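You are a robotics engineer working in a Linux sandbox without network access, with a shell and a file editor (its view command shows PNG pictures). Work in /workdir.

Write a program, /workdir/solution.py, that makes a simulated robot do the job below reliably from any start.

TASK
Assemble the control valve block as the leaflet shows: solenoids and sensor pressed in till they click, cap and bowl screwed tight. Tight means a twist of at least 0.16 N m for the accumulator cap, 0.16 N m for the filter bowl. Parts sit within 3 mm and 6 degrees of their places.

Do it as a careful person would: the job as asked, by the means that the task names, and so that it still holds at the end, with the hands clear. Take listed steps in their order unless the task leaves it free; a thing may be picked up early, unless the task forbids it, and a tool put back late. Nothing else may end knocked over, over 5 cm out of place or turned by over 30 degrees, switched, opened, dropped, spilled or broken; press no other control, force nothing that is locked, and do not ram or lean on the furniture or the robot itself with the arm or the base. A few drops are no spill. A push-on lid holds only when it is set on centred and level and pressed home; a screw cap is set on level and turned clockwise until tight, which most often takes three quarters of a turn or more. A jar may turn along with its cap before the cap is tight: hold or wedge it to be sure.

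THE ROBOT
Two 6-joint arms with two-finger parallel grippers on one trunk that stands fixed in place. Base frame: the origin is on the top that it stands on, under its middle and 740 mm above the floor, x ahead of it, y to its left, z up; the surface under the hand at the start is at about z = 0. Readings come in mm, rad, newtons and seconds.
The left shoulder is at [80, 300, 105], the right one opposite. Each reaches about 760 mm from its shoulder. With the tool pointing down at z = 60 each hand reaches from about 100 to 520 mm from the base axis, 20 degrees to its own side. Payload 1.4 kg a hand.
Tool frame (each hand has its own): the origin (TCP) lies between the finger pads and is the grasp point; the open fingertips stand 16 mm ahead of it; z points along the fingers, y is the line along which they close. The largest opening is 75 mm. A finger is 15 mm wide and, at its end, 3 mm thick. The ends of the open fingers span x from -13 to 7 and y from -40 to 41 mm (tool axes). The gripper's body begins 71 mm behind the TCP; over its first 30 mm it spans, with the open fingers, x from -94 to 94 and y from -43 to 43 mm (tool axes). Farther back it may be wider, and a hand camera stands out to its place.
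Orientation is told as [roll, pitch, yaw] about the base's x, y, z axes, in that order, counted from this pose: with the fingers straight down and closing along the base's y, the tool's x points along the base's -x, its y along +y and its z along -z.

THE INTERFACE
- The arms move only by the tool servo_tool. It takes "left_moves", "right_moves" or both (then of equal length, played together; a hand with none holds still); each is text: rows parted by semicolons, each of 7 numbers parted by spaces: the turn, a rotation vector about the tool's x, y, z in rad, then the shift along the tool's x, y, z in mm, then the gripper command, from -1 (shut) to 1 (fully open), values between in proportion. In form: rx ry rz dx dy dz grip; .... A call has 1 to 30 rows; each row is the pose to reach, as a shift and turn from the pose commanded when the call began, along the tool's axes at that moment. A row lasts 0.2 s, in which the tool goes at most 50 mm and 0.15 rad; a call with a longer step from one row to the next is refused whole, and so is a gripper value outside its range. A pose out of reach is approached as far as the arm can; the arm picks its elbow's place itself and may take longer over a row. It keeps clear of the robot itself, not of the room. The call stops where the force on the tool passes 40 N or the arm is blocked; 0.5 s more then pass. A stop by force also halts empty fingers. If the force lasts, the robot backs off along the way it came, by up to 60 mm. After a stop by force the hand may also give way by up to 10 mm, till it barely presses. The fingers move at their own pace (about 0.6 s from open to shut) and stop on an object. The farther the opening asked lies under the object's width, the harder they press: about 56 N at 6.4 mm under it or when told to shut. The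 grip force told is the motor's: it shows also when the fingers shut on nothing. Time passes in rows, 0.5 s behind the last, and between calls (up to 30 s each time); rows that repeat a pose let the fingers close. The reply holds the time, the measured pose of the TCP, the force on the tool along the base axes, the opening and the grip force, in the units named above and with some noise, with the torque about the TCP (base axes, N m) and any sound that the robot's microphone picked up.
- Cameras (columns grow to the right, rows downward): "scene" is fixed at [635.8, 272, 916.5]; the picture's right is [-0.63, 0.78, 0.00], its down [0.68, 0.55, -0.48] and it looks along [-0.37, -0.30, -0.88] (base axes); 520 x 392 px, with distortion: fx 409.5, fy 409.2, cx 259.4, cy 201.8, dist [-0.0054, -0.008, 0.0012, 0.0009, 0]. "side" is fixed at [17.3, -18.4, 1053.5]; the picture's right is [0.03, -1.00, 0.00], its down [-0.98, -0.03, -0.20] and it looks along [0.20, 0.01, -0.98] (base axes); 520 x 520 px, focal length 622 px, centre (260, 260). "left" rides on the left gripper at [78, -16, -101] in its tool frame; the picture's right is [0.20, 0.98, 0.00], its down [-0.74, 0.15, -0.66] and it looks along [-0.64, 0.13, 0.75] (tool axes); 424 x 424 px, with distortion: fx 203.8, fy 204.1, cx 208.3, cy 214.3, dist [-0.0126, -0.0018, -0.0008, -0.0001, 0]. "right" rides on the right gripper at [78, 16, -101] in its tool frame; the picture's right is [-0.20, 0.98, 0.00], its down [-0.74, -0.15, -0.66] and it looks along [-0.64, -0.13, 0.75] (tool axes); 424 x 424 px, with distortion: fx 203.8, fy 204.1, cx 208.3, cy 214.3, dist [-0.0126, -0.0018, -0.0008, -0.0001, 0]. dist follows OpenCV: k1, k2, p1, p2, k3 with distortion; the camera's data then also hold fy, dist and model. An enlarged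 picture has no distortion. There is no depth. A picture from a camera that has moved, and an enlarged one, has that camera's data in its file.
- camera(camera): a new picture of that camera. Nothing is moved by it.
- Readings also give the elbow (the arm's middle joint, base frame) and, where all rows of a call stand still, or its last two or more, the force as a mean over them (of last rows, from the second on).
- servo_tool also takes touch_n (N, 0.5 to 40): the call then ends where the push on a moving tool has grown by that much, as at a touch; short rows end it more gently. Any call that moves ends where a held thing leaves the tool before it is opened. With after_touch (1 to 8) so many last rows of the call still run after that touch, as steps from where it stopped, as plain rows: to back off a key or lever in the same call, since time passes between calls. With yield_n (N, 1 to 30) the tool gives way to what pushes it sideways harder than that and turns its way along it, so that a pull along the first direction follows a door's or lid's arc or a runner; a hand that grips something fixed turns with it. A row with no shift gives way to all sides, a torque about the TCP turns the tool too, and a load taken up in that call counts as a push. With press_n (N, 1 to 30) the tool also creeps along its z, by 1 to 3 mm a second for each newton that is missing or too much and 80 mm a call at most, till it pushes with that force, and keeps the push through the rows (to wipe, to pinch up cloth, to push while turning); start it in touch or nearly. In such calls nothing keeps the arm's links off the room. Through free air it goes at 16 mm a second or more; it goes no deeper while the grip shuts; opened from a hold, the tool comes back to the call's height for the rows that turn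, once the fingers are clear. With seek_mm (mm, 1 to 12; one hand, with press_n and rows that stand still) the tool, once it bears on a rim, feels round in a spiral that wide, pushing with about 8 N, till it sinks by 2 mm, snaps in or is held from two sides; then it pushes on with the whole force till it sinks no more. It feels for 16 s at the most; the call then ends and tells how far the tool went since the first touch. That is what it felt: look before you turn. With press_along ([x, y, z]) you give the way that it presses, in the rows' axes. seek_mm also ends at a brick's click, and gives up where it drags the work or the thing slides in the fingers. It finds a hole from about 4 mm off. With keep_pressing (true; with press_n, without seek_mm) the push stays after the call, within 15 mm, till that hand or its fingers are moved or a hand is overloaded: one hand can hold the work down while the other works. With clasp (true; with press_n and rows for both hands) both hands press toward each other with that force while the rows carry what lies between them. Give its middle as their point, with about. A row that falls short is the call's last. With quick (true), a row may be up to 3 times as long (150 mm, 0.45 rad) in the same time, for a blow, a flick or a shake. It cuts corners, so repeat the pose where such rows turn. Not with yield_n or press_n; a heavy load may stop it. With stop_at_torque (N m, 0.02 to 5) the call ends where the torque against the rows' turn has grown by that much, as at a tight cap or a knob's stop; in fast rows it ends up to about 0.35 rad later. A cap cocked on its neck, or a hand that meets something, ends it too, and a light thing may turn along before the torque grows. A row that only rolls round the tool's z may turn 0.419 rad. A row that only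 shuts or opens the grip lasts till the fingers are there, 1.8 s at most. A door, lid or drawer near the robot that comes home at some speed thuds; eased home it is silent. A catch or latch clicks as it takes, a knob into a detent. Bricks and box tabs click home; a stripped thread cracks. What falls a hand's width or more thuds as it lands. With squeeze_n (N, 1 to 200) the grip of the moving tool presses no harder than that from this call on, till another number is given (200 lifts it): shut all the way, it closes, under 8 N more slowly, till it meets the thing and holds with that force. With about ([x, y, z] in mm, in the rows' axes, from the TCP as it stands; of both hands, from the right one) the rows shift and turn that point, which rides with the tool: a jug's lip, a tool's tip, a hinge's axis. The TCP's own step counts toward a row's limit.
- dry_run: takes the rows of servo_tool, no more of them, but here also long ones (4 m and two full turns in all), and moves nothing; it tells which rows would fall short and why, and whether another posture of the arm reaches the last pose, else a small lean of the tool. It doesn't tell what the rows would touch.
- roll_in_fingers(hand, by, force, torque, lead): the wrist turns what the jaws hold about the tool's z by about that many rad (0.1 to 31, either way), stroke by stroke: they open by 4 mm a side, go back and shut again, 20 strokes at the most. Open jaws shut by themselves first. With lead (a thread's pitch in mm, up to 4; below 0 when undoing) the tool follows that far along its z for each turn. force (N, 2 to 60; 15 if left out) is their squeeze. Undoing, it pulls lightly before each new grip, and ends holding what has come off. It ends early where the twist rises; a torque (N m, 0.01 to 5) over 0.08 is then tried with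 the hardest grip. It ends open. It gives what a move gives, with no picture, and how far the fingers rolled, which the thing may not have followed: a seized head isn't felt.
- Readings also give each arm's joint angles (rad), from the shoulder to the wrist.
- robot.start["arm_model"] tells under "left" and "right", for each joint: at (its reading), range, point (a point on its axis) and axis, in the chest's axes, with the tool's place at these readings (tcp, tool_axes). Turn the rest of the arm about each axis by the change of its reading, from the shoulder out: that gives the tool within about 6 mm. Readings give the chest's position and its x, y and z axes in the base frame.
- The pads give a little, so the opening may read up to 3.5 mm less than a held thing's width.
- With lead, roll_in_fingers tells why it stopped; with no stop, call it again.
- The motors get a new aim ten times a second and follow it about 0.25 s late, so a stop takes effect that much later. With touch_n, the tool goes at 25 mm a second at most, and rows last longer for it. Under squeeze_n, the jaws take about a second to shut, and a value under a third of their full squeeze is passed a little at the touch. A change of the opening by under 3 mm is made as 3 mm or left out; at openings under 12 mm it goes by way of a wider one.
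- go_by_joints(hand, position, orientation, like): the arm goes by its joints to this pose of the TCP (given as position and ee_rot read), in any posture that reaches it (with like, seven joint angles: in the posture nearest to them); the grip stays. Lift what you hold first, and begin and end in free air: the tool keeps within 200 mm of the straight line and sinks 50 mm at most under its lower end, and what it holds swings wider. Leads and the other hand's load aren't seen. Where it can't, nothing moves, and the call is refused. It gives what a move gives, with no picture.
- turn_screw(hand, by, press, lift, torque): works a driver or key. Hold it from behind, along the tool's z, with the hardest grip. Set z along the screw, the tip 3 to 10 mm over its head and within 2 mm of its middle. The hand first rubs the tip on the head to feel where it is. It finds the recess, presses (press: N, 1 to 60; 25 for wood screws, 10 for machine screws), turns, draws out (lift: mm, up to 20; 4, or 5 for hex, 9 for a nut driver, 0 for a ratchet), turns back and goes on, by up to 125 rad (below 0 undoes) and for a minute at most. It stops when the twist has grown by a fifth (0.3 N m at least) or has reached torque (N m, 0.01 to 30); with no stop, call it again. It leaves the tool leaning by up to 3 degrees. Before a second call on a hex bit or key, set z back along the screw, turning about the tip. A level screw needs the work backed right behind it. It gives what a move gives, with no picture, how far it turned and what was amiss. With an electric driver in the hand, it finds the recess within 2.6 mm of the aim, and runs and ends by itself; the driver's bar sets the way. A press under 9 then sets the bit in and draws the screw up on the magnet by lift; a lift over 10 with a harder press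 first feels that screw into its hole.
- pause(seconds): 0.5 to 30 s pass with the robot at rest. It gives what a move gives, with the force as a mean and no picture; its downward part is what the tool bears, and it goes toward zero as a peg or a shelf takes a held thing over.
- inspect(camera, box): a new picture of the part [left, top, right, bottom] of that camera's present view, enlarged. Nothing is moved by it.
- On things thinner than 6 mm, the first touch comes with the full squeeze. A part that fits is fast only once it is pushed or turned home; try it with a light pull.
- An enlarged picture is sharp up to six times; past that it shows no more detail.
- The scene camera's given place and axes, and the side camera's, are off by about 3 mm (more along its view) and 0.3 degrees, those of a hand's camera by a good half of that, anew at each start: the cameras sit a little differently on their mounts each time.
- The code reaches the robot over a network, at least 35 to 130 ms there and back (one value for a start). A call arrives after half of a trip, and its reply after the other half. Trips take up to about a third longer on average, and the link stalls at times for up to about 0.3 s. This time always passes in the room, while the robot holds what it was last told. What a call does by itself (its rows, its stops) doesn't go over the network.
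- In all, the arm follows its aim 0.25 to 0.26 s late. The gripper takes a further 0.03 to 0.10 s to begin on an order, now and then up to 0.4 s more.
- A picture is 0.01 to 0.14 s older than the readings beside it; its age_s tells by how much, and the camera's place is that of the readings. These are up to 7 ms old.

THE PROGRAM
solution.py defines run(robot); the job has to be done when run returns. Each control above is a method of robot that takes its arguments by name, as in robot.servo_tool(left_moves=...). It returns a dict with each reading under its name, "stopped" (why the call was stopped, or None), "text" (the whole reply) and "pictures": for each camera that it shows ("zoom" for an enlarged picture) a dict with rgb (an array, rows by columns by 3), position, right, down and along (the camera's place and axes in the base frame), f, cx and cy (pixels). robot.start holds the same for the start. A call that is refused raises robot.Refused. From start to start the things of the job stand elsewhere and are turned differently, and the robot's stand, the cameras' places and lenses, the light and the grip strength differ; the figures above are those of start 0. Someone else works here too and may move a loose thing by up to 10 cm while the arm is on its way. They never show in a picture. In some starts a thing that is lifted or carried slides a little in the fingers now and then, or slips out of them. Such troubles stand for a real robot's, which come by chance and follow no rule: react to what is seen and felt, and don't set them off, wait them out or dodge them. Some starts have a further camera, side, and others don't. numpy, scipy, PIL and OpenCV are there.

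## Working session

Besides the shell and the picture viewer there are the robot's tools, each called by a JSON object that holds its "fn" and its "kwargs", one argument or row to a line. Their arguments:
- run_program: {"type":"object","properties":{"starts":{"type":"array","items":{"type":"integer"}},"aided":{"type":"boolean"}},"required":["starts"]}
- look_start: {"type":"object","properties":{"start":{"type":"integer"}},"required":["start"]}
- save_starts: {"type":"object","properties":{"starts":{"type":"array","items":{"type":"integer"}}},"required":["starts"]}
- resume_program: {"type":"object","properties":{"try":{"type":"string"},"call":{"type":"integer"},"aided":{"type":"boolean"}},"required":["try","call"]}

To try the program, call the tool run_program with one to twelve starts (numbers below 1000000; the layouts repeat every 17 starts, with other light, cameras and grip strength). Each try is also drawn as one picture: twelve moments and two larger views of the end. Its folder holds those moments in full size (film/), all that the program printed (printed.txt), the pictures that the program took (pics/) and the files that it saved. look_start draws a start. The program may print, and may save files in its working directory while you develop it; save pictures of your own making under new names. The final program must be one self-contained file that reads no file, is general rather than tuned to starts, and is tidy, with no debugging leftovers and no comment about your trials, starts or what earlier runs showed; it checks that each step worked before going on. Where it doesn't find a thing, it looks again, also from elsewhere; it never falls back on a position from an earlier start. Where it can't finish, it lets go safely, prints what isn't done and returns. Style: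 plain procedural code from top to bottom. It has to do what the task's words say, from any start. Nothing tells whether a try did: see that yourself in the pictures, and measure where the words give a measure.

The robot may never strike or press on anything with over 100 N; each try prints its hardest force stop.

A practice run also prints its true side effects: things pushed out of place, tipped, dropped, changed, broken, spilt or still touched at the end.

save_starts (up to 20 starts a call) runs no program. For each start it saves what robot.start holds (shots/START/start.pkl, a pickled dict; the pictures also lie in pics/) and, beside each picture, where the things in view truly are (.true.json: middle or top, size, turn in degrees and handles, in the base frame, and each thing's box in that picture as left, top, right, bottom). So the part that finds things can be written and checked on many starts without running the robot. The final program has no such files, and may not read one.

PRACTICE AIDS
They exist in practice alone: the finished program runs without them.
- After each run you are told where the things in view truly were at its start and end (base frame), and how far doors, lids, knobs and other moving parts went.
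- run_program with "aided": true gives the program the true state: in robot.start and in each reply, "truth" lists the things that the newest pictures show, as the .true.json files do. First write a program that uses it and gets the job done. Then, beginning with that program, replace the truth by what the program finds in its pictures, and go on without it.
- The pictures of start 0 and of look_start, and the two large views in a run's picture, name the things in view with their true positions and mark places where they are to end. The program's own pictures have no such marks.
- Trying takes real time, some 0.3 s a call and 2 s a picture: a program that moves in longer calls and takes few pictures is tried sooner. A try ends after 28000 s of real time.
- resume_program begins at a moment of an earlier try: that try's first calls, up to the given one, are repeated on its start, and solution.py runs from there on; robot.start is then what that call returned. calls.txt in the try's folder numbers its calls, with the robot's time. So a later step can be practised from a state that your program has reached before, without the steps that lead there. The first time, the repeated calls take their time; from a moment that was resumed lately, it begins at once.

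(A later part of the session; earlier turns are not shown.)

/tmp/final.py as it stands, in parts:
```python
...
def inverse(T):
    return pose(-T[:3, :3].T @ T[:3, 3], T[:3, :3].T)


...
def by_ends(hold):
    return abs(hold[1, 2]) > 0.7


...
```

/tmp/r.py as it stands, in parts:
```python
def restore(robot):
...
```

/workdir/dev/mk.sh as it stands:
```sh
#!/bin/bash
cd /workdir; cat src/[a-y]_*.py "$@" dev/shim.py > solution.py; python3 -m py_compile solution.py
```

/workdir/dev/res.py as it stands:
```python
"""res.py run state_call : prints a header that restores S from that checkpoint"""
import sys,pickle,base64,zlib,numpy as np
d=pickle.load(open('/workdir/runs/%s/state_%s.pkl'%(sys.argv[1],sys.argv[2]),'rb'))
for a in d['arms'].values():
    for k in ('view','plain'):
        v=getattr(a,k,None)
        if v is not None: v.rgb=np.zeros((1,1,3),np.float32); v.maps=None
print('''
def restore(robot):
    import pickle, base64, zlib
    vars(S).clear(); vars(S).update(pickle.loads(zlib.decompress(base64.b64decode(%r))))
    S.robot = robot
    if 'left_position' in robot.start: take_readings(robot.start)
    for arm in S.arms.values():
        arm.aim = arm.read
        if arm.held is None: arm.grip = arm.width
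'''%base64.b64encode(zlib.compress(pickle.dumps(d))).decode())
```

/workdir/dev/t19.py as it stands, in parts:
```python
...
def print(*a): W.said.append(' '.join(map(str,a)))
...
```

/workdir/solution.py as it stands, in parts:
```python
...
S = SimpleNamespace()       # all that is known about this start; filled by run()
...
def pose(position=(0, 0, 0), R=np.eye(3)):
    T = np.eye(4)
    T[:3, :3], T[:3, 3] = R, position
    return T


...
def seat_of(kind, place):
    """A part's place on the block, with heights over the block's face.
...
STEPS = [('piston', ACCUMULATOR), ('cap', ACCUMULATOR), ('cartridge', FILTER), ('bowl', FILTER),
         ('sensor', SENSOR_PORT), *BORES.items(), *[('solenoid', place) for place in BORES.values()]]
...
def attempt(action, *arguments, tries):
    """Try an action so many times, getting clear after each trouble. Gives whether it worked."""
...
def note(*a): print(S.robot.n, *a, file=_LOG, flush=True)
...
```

```bash
cd /workdir; python3 dev/res.py 029_start52 715 > /tmp/r.py; cat > dev/e10.py <<'E'

def run(robot):
    restore(robot)
    S.tried_spots = getattr(S, 'tried_spots', [])
    S.shunned = []
    for p in S.parts: note(p.kind, p.fitted, None if p.pose is None else p.pose[:3, 3], p.last)
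    seats = [seat_of(*STEPS[i]) for i in (10, 11, 12)]
    while seats and attempt(fit_part, seats[0], tries=5):
        seats.pop(0)
    attempt(park, S.working, tries=2)
    print(len(seats))
E
sh dev/mk.sh /tmp/r.py dev/e10.py; wc -l solution.py
```

```text
2032 solution.py
```

{"fn": "resume_program", "kwargs": {
  "try": "029_start52",
  "call": 715
}}

```text
start 52: the program ran to its end; ended at 1291 s after 212 calls; force stops 0; side effects: none; picture: runs/032_start52/film.png
truly, at the start (base frame, mm): green valve spool middle [392.0, 228.0, 28.0], turned 86.0 degrees; red valve spool middle [260.0, 275.0, 32.0], turned -90.0 degrees; blue valve spool middle [181.0, -50.0, 28.0], turned 37.0 degrees; yellow valve spool middle [260.0, 235.0, 32.0], turned -90.0 degrees; accumulator piston middle [440.0, -107.0, 17.0], turned -96.0 degrees; filter cartridge middle [477.0, 26.0, 23.0], turned 7.0 degrees; shift solenoid middle [131.0, -43.0, 27.0], turned 178.0 degrees; shift solenoid middle [186.0, 6.0, 27.0], turned -8.0 degrees; shift solenoid middle [300.0, -247.0, 27.0], turned 148.0 degrees; shift solenoid middle [431.0, -25.0, 27.0], turned 94.0 degrees; accumulator cap middle [154.0, 283.0, 14.0], turned 144.0 degrees; filter bowl middle [126.0, 19.0, 26.0], turned 81.0 degrees; pressure sensor middle [167.0, -238.0, 22.0], turned 153.0 degrees; small seal box middle [635.0, -470.0, 24.0], turned -92.0 degrees; small seal bin middle [653.0, -470.0, 38.0], turned -91.0 degrees; leaflet middle [639.0, 20.0, 133.0], turned -99.0 degrees
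truly, at the end (base frame, mm): green valve spool middle [278.0, 31.0, 44.0], turned 47.0 degrees; red valve spool middle [278.0, -23.0, 44.0], turned -155.0 degrees; blue valve spool middle [278.0, -77.0, 44.0], turned -15.0 degrees; yellow valve spool middle [278.0, -131.0, 44.0], turned -144.0 degrees; accumulator piston middle [340.0, 25.0, 61.0], turned -72.0 degrees; filter cartridge middle [340.0, -58.0, 79.0], turned 9.0 degrees; shift solenoid middle [278.0, -131.0, 77.0], turned -140.0 degrees; shift solenoid middle [278.0, 31.0, 77.0], turned 8.0 degrees; shift solenoid middle [278.0, -77.0, 77.0], turned -170.0 degrees; shift solenoid middle [278.0, -23.0, 77.0], turned 113.0 degrees; accumulator cap middle [340.0, 25.0, 70.0], turned 146.0 degrees; filter bowl middle [340.0, -58.0, 82.0], turned 115.0 degrees; pressure sensor middle [340.0, -132.0, 66.0], turned 78.0 degrees; small seal box middle [635.0, -470.0, 24.0], turned -92.0 degrees; small plug box middle [635.0, -600.0, 24.0], turned -90.0 degrees; small seal bin middle [653.0, -470.0, 38.0], turned -91.0 degrees
0
```

```bash
cd /workdir; grep -v "settle\|lower\|push \|turn \|like \|shift " runs/032_start52/notes.txt | cut -c1-190 | head -80
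```

```text
0 bowl True [335.41 -59.96  56.83] [335.37 -59.84  88.29]
0 cap True [335.4   22.93  57.21] [335.39  23.14  77.11]
0 cartridge True [335.51 -59.93  55.49] [335.48 -59.96  78.5 ]
0 solenoid False [57.44 51.2  13.32] [73.19 29.89 13.6 ]
0 solenoid False [427.   -26.81   0.  ] [427.   -26.81   0.  ]
0 blue True [273.39 -79.09  15.38] [273.39 -79.07  44.  ]
0 solenoid True [272.99  28.82  49.57] [273.    28.81  76.5 ]
0 green True [273.1   28.98  15.77] [273.09  28.96  44.  ]
0 solenoid False [ 295.   -248.81    0.  ] [ 295.   -248.81    0.  ]
0 red True [273.31 -25.04  15.71] [273.3  -25.03  44.  ]
0 piston True [335.2   23.3   43.17] [335.23  23.24  61.  ]
0 sensor True [ 335.77 -133.85   44.4 ] [ 335.75 -133.85   66.  ]
0 yellow True [ 273.61 -133.24   15.8 ] [ 273.61 -133.24   44.  ]
4 measure solenoid moved [-0.34  0.55 -1.07] at [426.66 -26.26  25.43] [-0.  0.  1.] share 0.93 249
7 ===== solenoid left [ 0.69  0.76  1.13  0.98  1.31 -0.75] []
10 measure solenoid moved [0.01 1.58 1.35] at [426.67 -27.68  26.78] [-0.  0.  1.] share 0.93 252
14 measure solenoid moved [0.34 0.35 0.46] at [427.01 -27.33  27.24] [0. 0. 1.] share 0.90 257
17 width 27.4
19 hold change [-0.09 -0.51  0.16] [-0.02  0.04  0.01] share 0.92 183 w 27.4
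22 hold change [0.08 0.59 0.21] [-0.1  -0.14  0.04] share 0.92 183 w 27.4
22 regard [ 0.21 -1.27  0.17 -0.1  -0.11 -0.1 ]
26 hold change [ 0.41 -0.2  -0.43] [ 0.05  0.12 -0.02] share 0.94 187 w 27.4
26 regard [ 0.3  -0.19  0.28 -0.08 -0.02  0.05]
37 level -3.9 
45    !! None False ['heard: snap'] 27.4 [-1.4  3.1 13.8]
51 seat solenoid [-0.   -0.11 -0.16] [-0.06  0.1 ] share 0.90 200
55 measure solenoid moved [ 0.13  0.23 -1.14] at [ 296.63 -248.58   25.36] [-0.  0.  1.] share 0.94 254
57 ===== solenoid right [ 0.22 -0.38  2.54  0.49  1.57  0.  ] []
60 measure solenoid moved [-1.3  -0.54  0.54] at [ 296.83 -249.12   25.89] [-0.  0.  1.] share 0.92 255
64 measure solenoid moved [-1.16 -0.14  0.78] at [ 297.17 -249.26   26.68] [-0.01  0.    1.  ] share 0.86 240
68 width 27.4
70 hold change [ 0.02 -0.14 -0.54] [-0.31 -0.26  0.17] share 0.85 175 w 27.4
73 hold change [ 0.88  0.38 -0.26] [ 0.01  0.41 -0.01] share 0.86 179 w 27.4
73 regard [-0.5   0.61  0.14  0.02 -0.02  0.19]
77 hold change [0.17 0.01 0.04] [ 0.07  0.03 -0.04] share 0.87 183 w 27.4
77 regard [ 0.    0.09  0.22  0.   -0.03  0.08]
87 level -3.5 
95    !! None False ['heard: snap'] 27.4 [-6.2 -6.5 19.2]
101 seat solenoid [ 0.51  0.44 -0.31] [-0.02 -0.08] share 0.90 186
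105 measure solenoid moved [-1.05  0.29  0.03] at [73.64 30.18 13.63] [ 0.6  -0.8   0.01] share 0.80 244
108 ===== solenoid right [ 1.25  0.44  1.76  1.02  0.88 -0.86] [1, (array([145.  , -67.05,   0.  ]), np.float64(0.7499999999999984))]
111 measure solenoid moved [-0.09 -0.64  0.89] at [73.55 31.04 14.52] [ 0.59 -0.81 -0.  ] share 0.87 244
116 measure solenoid moved [-0.46  0.32 -0.08] at [73.1  31.37 14.43] [ 0.59 -0.81 -0.01] share 0.90 238
120 width 26.6
122 hold change [0.59 0.76 0.3 ] [ 1.03 -0.98  1.82] share 0.85 162 w 26.6
124 hold change [-0.21 -0.7  -0.43] [ 0.06 -0.06  0.11] share 0.89 165 w 26.6
132 set down [134.58 -38.63  13.78] [ 0.35 -0.94 -0.01]
138 measure solenoid moved [-0.37  0.48 -0.66] at [150.97 -61.48  13.54] [ 0.35 -0.94 -0.  ] share 0.93 270
140 ===== solenoid right [ 0.92 -0.29  2.57  0.44  0.99 -0.88] [0, (array([145.  , 107.95,   0.  ]), np.float64(1.649999999999998))]
143 measure solenoid moved [ 0.38  0.2  -0.37] at [151.34 -61.28  13.17] [ 0.35 -0.94 -0.01] share 0.88 234
148 measure solenoid moved [ 0.22 -1.11  0.37] at [151.56 -60.9   13.54] [ 0.35 -0.94 -0.01] share 0.95 231
150 width 26.6
152 hold change [-0.26 -0.06 -0.4 ] [-0.07 -0.07 -0.08] share 0.94 163 w 26.6
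154 hold change [0.96 0.21 0.68] [0.13 0.22 0.16] share 0.97 168 w 26.6
160 set down [138.36 108.98   2.43] [ 0.1  -0.02  0.99]
167 measure solenoid moved [-0.26 -0.72 -1.29] at [137.72 107.72  25.21] [-0.  0.  1.] share 0.94 253
169 ===== solenoid right [1.38 0.4  1.7  0.66 1.57 0.  ] []
172 measure solenoid moved [ 0.21 -1.31  1.35] at [137.93 109.41  26.55] [-0. -0.  1.] share 0.87 234
177 measure solenoid moved [-0.65 -1.81  0.4 ] at [138.79 109.1   26.95] [-0. -0.  1.] share 0.89 251
182 width 27.4
184 hold change [ 0.15 -0.07 -0.28] [-0.42 -0.16  0.16] share 0.86 167 w 27.4
187 hold change [ 0.31 -0.58 -0.29] [-0.14  0.11  0.05] share 0.93 182 w 27.4
187 regard [ 0.71 -0.72  0.35  0.03 -0.01 -0.18]
191 hold change [-0.54  0.02  0.18] [ 0.04 -0.23 -0.01] share 0.92 179 w 27.4
191 regard [-0.02  0.07  0.22  0.04 -0.    0.01]
199 level -4.7 
205    !! None False ['heard: snap'] 27.4 [-2.3 -3.2 16.8]
211 seat solenoid [-0.01  0.54 -0.27] [0.12 0.04] share 0.88 166
```

View /workdir/runs/032_start52/film.png

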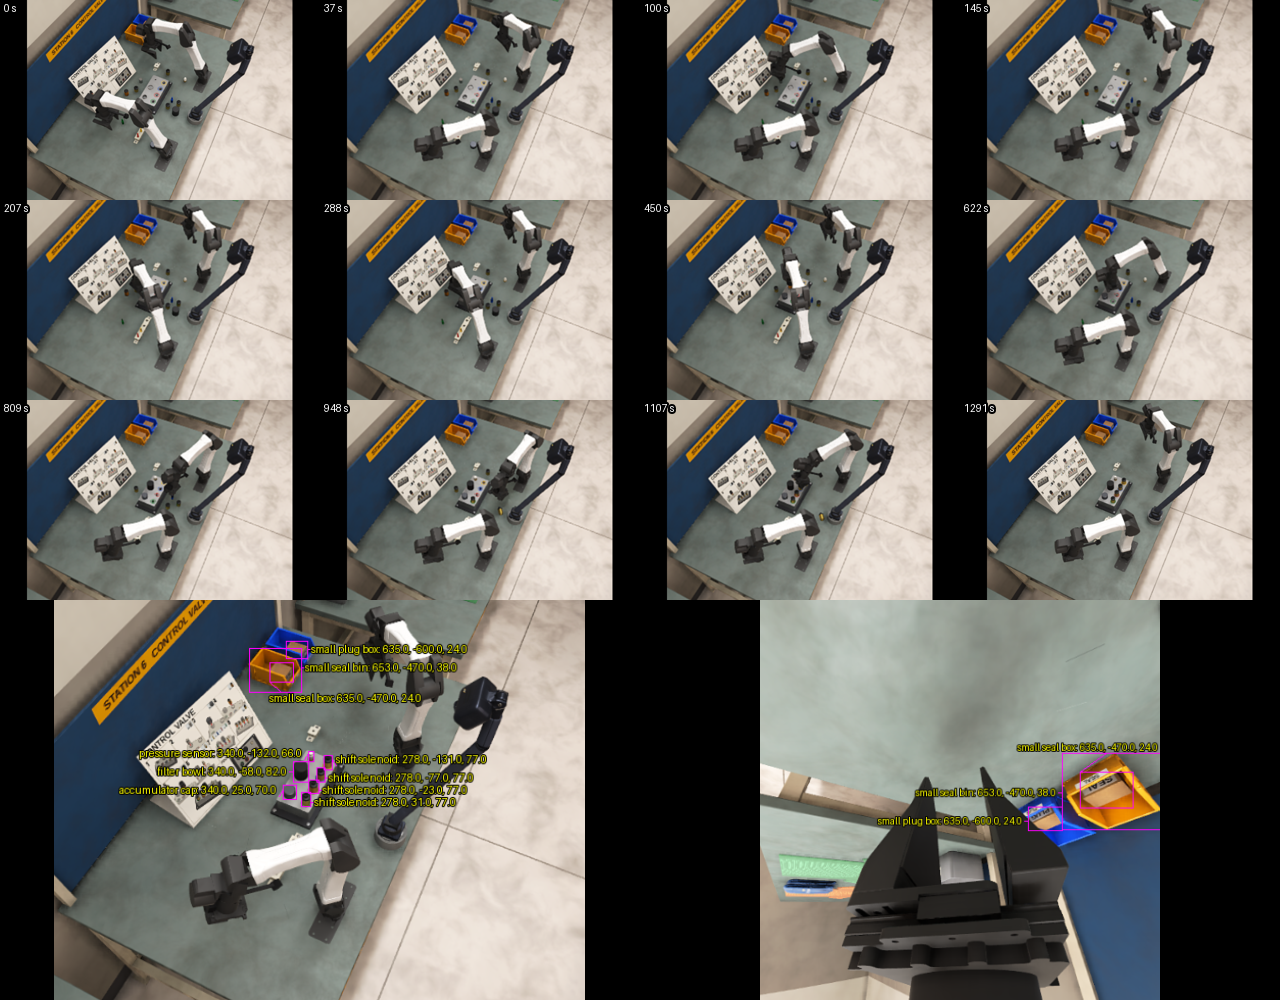

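```bash
cd /workdir; cat > dev/e11.py <<'E'

_picks = picks
_ends = [0]
def picks(part):
    found = _picks(part)
    ends = [(h, T) for h, T in found if by_ends(inverse(T) @ part.pose)]
    if ends and len(S.tried_spots) < 2 and not _ends[0]:
        return ends
    return found
_take = take
def take(hand, part, pick):
    if by_ends(inverse(pick) @ part.pose):
        _ends[0] += 1; note('END GRASP')
    return _take(hand, part, pick)

def run(robot):
    restore(robot)
    S.tried_spots = getattr(S, 'tried_spots', [])
    S.shunned = []
    S.parts = [p for p in S.parts]
    for p in S.parts:
        if p.kind == 'solenoid' and not p.fitted and p.last[0] > 200: p.fitted = True
    seats = [seat_of(*STEPS[i]) for i in (10,)]
    while seats and attempt(fit_part, seats[0], tries=5):
        seats.pop(0)
    attempt(park, S.working, tries=2)
    print(len(seats))
E
sh dev/mk.sh /tmp/r.py dev/e11.py
```

```text
(no output)
```

{"fn": "resume_program", "kwargs": {
  "try": "029_start52",
  "call": 715
}}

```text
start 52: the program ran to its end; ended at 1039 s after 26 calls; force stops 0; side effects: none; picture: runs/033_start52/film.png
truly, at the start (base frame, mm): green valve spool middle [392.0, 228.0, 28.0], turned 86.0 degrees; red valve spool middle [260.0, 275.0, 32.0], turned -90.0 degrees; blue valve spool middle [181.0, -50.0, 28.0], turned 37.0 degrees; yellow valve spool middle [260.0, 235.0, 32.0], turned -90.0 degrees; accumulator piston middle [440.0, -107.0, 17.0], turned -96.0 degrees; filter cartridge middle [477.0, 26.0, 23.0], turned 7.0 degrees; shift solenoid middle [131.0, -43.0, 27.0], turned 178.0 degrees; shift solenoid middle [186.0, 6.0, 27.0], turned -8.0 degrees; shift solenoid middle [300.0, -247.0, 27.0], turned 148.0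 degrees; shift solenoid middle [431.0, -25.0, 27.0], turned 94.0 degrees; accumulator cap middle [154.0, 283.0, 14.0], turned 144.0 degrees; filter bowl middle [126.0, 19.0, 26.0], turned 81.0 degrees; pressure sensor middle [167.0, -238.0, 22.0], turned 153.0 degrees; small seal box middle [635.0, -470.0, 24.0], turned -92.0 degrees; small seal bin middle [653.0, -470.0, 38.0], turned -91.0 degrees; leaflet middle [639.0, 20.0, 133.0], turned -99.0 degrees
truly, at the end (base frame, mm): red valve spool middle [278.0, -23.0, 44.0], turned -155.0 degrees; blue valve spool middle [278.0, -77.0, 44.0], turned -15.0 degrees; yellow valve spool middle [278.0, -131.0, 44.0], turned -143.0 degrees; shift solenoid middle [78.0, 33.0, 14.0], turned -144.0 degrees; shift solenoid middle [278.0, 31.0, 77.0], turned 8.0 degrees; shift solenoid middle [300.0, -247.0, 27.0], turned 148.0 degrees; shift solenoid middle [431.0, -25.0, 27.0], turned 94.0 degrees; accumulator cap middle [340.0, 25.0, 70.0], turned 146.0 degrees; filter bowl middle [340.0, -58.0, 82.0], turned 115.0 degrees; pressure sensor middle [340.0, -132.0, 66.0], turned 78.0 degrees; small seal box middle [635.0, -470.0, 24.0], turned -92.0 degrees; small plug box middle [635.0, -600.0, 24.0], turned -90.0 degrees; small seal bin middle [653.0, -470.0, 38.0], turned -91.0 degrees; small plug bin middle [653.0, -600.0, 38.0], turned -89.0 degrees
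Trouble: the solenoid cannot be reached
Trouble: the solenoid cannot be reached
Trouble: the solenoid cannot be reached
Trouble: the solenoid cannot be reached
Trouble: the solenoid cannot be reached
1
```

```bash
cd /workdir; grep -v "settle\|lower\|push \|turn \|like \|shift " runs/033_start52/notes.txt | cut -c1-190 | head -20; sed -i 's/if ends and len(S.tried_spots) < 2 and not _ends\[0\]/if ends and len(S.tried_spots) == 1 and not _ends[0]/' dev/e11.py; sh dev/mk.sh /tmp/r.py dev/e11.py
```

```text
3 measure solenoid moved [ 0.03 -0.1  -0.29] at [73.22 29.79 13.31] [ 0.6  -0.8   0.01] share 0.79 242
3    other [73.26 29.56 12.99] [ 0.6  -0.8   0.02] share 0.77 236
3 TROUBLE the solenoid cannot be reached 
8 measure solenoid moved [-1.11  0.03  0.07] at [73.62 29.82 13.38] [ 0.6  -0.8   0.01] share 0.78 237
8    other [73.59 30.02 13.66] [ 0.6  -0.8   0.01] share 0.79 241
8 TROUBLE the solenoid cannot be reached 
13 measure solenoid moved [-0.04  1.63 -0.34] at [73.58 29.95 13.03] [ 0.6  -0.8   0.01] share 0.80 244
13 TROUBLE the solenoid cannot be reached 
18 measure solenoid moved [-1.47 -0.06  0.33] at [73.61 29.89 13.37] [ 0.6  -0.8   0.01] share 0.77 233
18    other [73.62 29.8  13.25] [ 0.6  -0.8   0.02] share 0.78 236
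18 TROUBLE the solenoid cannot be reached 
23 measure solenoid moved [-1.21 -0.03  0.1 ] at [73.9  29.86 13.46] [ 0.6  -0.8   0.02] share 0.79 241
23    other [73.9  29.86 13.45] [ 0.6  -0.8   0.02] share 0.79 241
23 TROUBLE the solenoid cannot be reached 
```

{"fn": "resume_program", "kwargs": {
  "try": "029_start52",
  "call": 715
}}

```text
start 52: the program ran to its end; ended at 1134 s after 109 calls; force stops 0; side effects: none; picture: runs/034_start52/film.png
truly, at the start (base frame, mm): green valve spool middle [392.0, 228.0, 28.0], turned 86.0 degrees; red valve spool middle [260.0, 275.0, 32.0], turned -90.0 degrees; blue valve spool middle [181.0, -50.0, 28.0], turned 37.0 degrees; yellow valve spool middle [260.0, 235.0, 32.0], turned -90.0 degrees; accumulator piston middle [440.0, -107.0, 17.0], turned -96.0 degrees; filter cartridge middle [477.0, 26.0, 23.0], turned 7.0 degrees; shift solenoid middle [131.0, -43.0, 27.0], turned 178.0 degrees; shift solenoid middle [186.0, 6.0, 27.0], turned -8.0 degrees; shift solenoid middle [300.0, -247.0, 27.0], turned 148.0 degrees; shift solenoid middle [431.0, -25.0, 27.0], turned 94.0 degrees; accumulator cap middle [154.0, 283.0, 14.0], turned 144.0 degrees; filter bowl middle [126.0, 19.0, 26.0], turned 81.0 degrees; pressure sensor middle [167.0, -238.0, 22.0], turned 153.0 degrees; small seal box middle [635.0, -470.0, 24.0], turned -92.0 degrees; small seal bin middle [653.0, -470.0, 38.0], turned -91.0 degrees; leaflet middle [639.0, 20.0, 133.0], turned -99.0 degrees
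truly, at the end (base frame, mm): red valve spool middle [278.0, -23.0, 44.0], turned -155.0 degrees; blue valve spool middle [278.0, -77.0, 44.0], turned -15.0 degrees; yellow valve spool middle [278.0, -131.0, 44.0], turned -143.0 degrees; shift solenoid middle [278.0, -23.0, 77.0], turned 129.0 degrees; shift solenoid middle [278.0, 31.0, 77.0], turned 8.0 degrees; shift solenoid middle [300.0, -247.0, 27.0], turned 148.0 degrees; shift solenoid middle [431.0, -25.0, 27.0], turned 94.0 degrees; accumulator cap middle [340.0, 25.0, 70.0], turned 146.0 degrees; filter bowl middle [340.0, -58.0, 82.0], turned 115.0 degrees; pressure sensor middle [340.0, -132.0, 66.0], turned 78.0 degrees; small seal box middle [635.0, -470.0, 24.0], turned -92.0 degrees; small plug box middle [635.0, -600.0, 24.0], turned -90.0 degrees; small seal bin middle [653.0, -470.0, 38.0], turned -91.0 degrees
0
```

```bash
cd /workdir; grep -v "settle\|lower\|push \|turn \|like \|shift " runs/034_start52/notes.txt | cut -c1-190 | head -50
```

```text
3 measure solenoid moved [ 0.07  0.01 -0.21] at [73.26 29.9  13.39] [ 0.6  -0.8   0.01] share 0.80 243
3    other [73.37 29.32 12.58] [ 0.6  -0.8   0.02] share 0.82 250
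5 ===== solenoid left [0.99 0.03 2.47 0.6  0.97 1.64] [1, (array([145.  , -67.01,   0.  ]), np.float64(-1.1102230246251565e-15))]
5 END GRASP
8 measure solenoid moved [ 0.23 -0.14 -1.26] at [74.99 29.77 12.13] [ 0.6  -0.8   0.01] share 0.87 229
13 measure solenoid moved [-0.39  0.63  0.35] at [74.6  28.9  12.47] [ 0.59 -0.8   0.01] share 0.89 229
15 width 52.9
17 hold change [-0.25 -0.59 -0.46] [ 0.15 -0.    0.  ] share 0.98 181 w 52.9
19 hold change [-0.15 -0.89 -0.09] [ 0.14  0.   -0.04] share 0.97 183 w 52.9
26 set down [169.76 -62.5   12.67] [-0.97 -0.22  0.02]
33 measure solenoid moved [0.13 0.22 0.13] at [142.56 -65.19  14.05] [-0.97 -0.23  0.  ] share 0.86 258
36 ===== solenoid left [1.57 0.56 1.57 1.2  2.25 1.87] [0, (array([425.  , 177.98,   0.  ]), np.float64(1.649999999999998))]
39 measure solenoid moved [ 1.34  0.99 -0.16] at [145.41 -65.69  13.89] [-0.97 -0.23 -0.  ] share 0.89 239
43 measure solenoid moved [-0.23 -0.34  0.06] at [143.67 -66.03  13.96] [-0.97 -0.23 -0.01] share 0.98 242
45 width 26.6
47 hold change [-0.55  0.11  0.7 ] [-0.06  0.17 -0.07] share 0.99 174 w 26.6
49 hold change [-0.89  0.84  0.39] [-0.01 -0.15 -0.01] share 1.00 175 w 26.6
57 set down [426.24 183.28   1.2 ] [-0.03 -0.09  1.  ]
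63 measure solenoid moved [ 0.18 -0.22  0.21] at [425.67 182.2   26.71] [-0. -0.  1.] share 0.91 245
65 ===== solenoid left [0.31 0.29 1.86 0.62 1.57 0.  ] []
68 measure solenoid moved [0.22 0.54 0.23] at [425.89 181.25  26.93] [-0.01 -0.    1.  ] share 0.91 246
73 measure solenoid moved [-1.35  0.26  0.24] at [426.03 181.51  27.18] [-0.01 -0.    1.  ] share 0.92 261
76 width 27.4
78 hold change [ 0.1  -0.13 -0.39] [-0.07 -0.04  0.03] share 0.91 181 w 27.4
81 hold change [-0.15 -0.36  0.07] [ 0.09  0.19 -0.04] share 0.93 183 w 27.4
81 regard [ 0.01 -0.57  0.04 -0.07 -0.02  0.  ]
85 hold change [ 0.16  0.05 -0.04] [ 0.02 -0.04 -0.01] share 0.93 184 w 27.4
85 regard [ 0.93  0.39  0.21 -0.05 -0.03  0.14]
93 level -4.6 
102    !! None False ['heard: snap'] 27.4 [-1.3  3.  13. ]
108 seat solenoid [-0.03  0.06 -0.05] [ 0.05 -0.28] share 0.91 189
```

```bash
cd /workdir; sh dev/mk.sh; wc -l solution.py; mkdir -p dev/bak34; cp src/* dev/bak34/
```

```text
2011 solution.py
```

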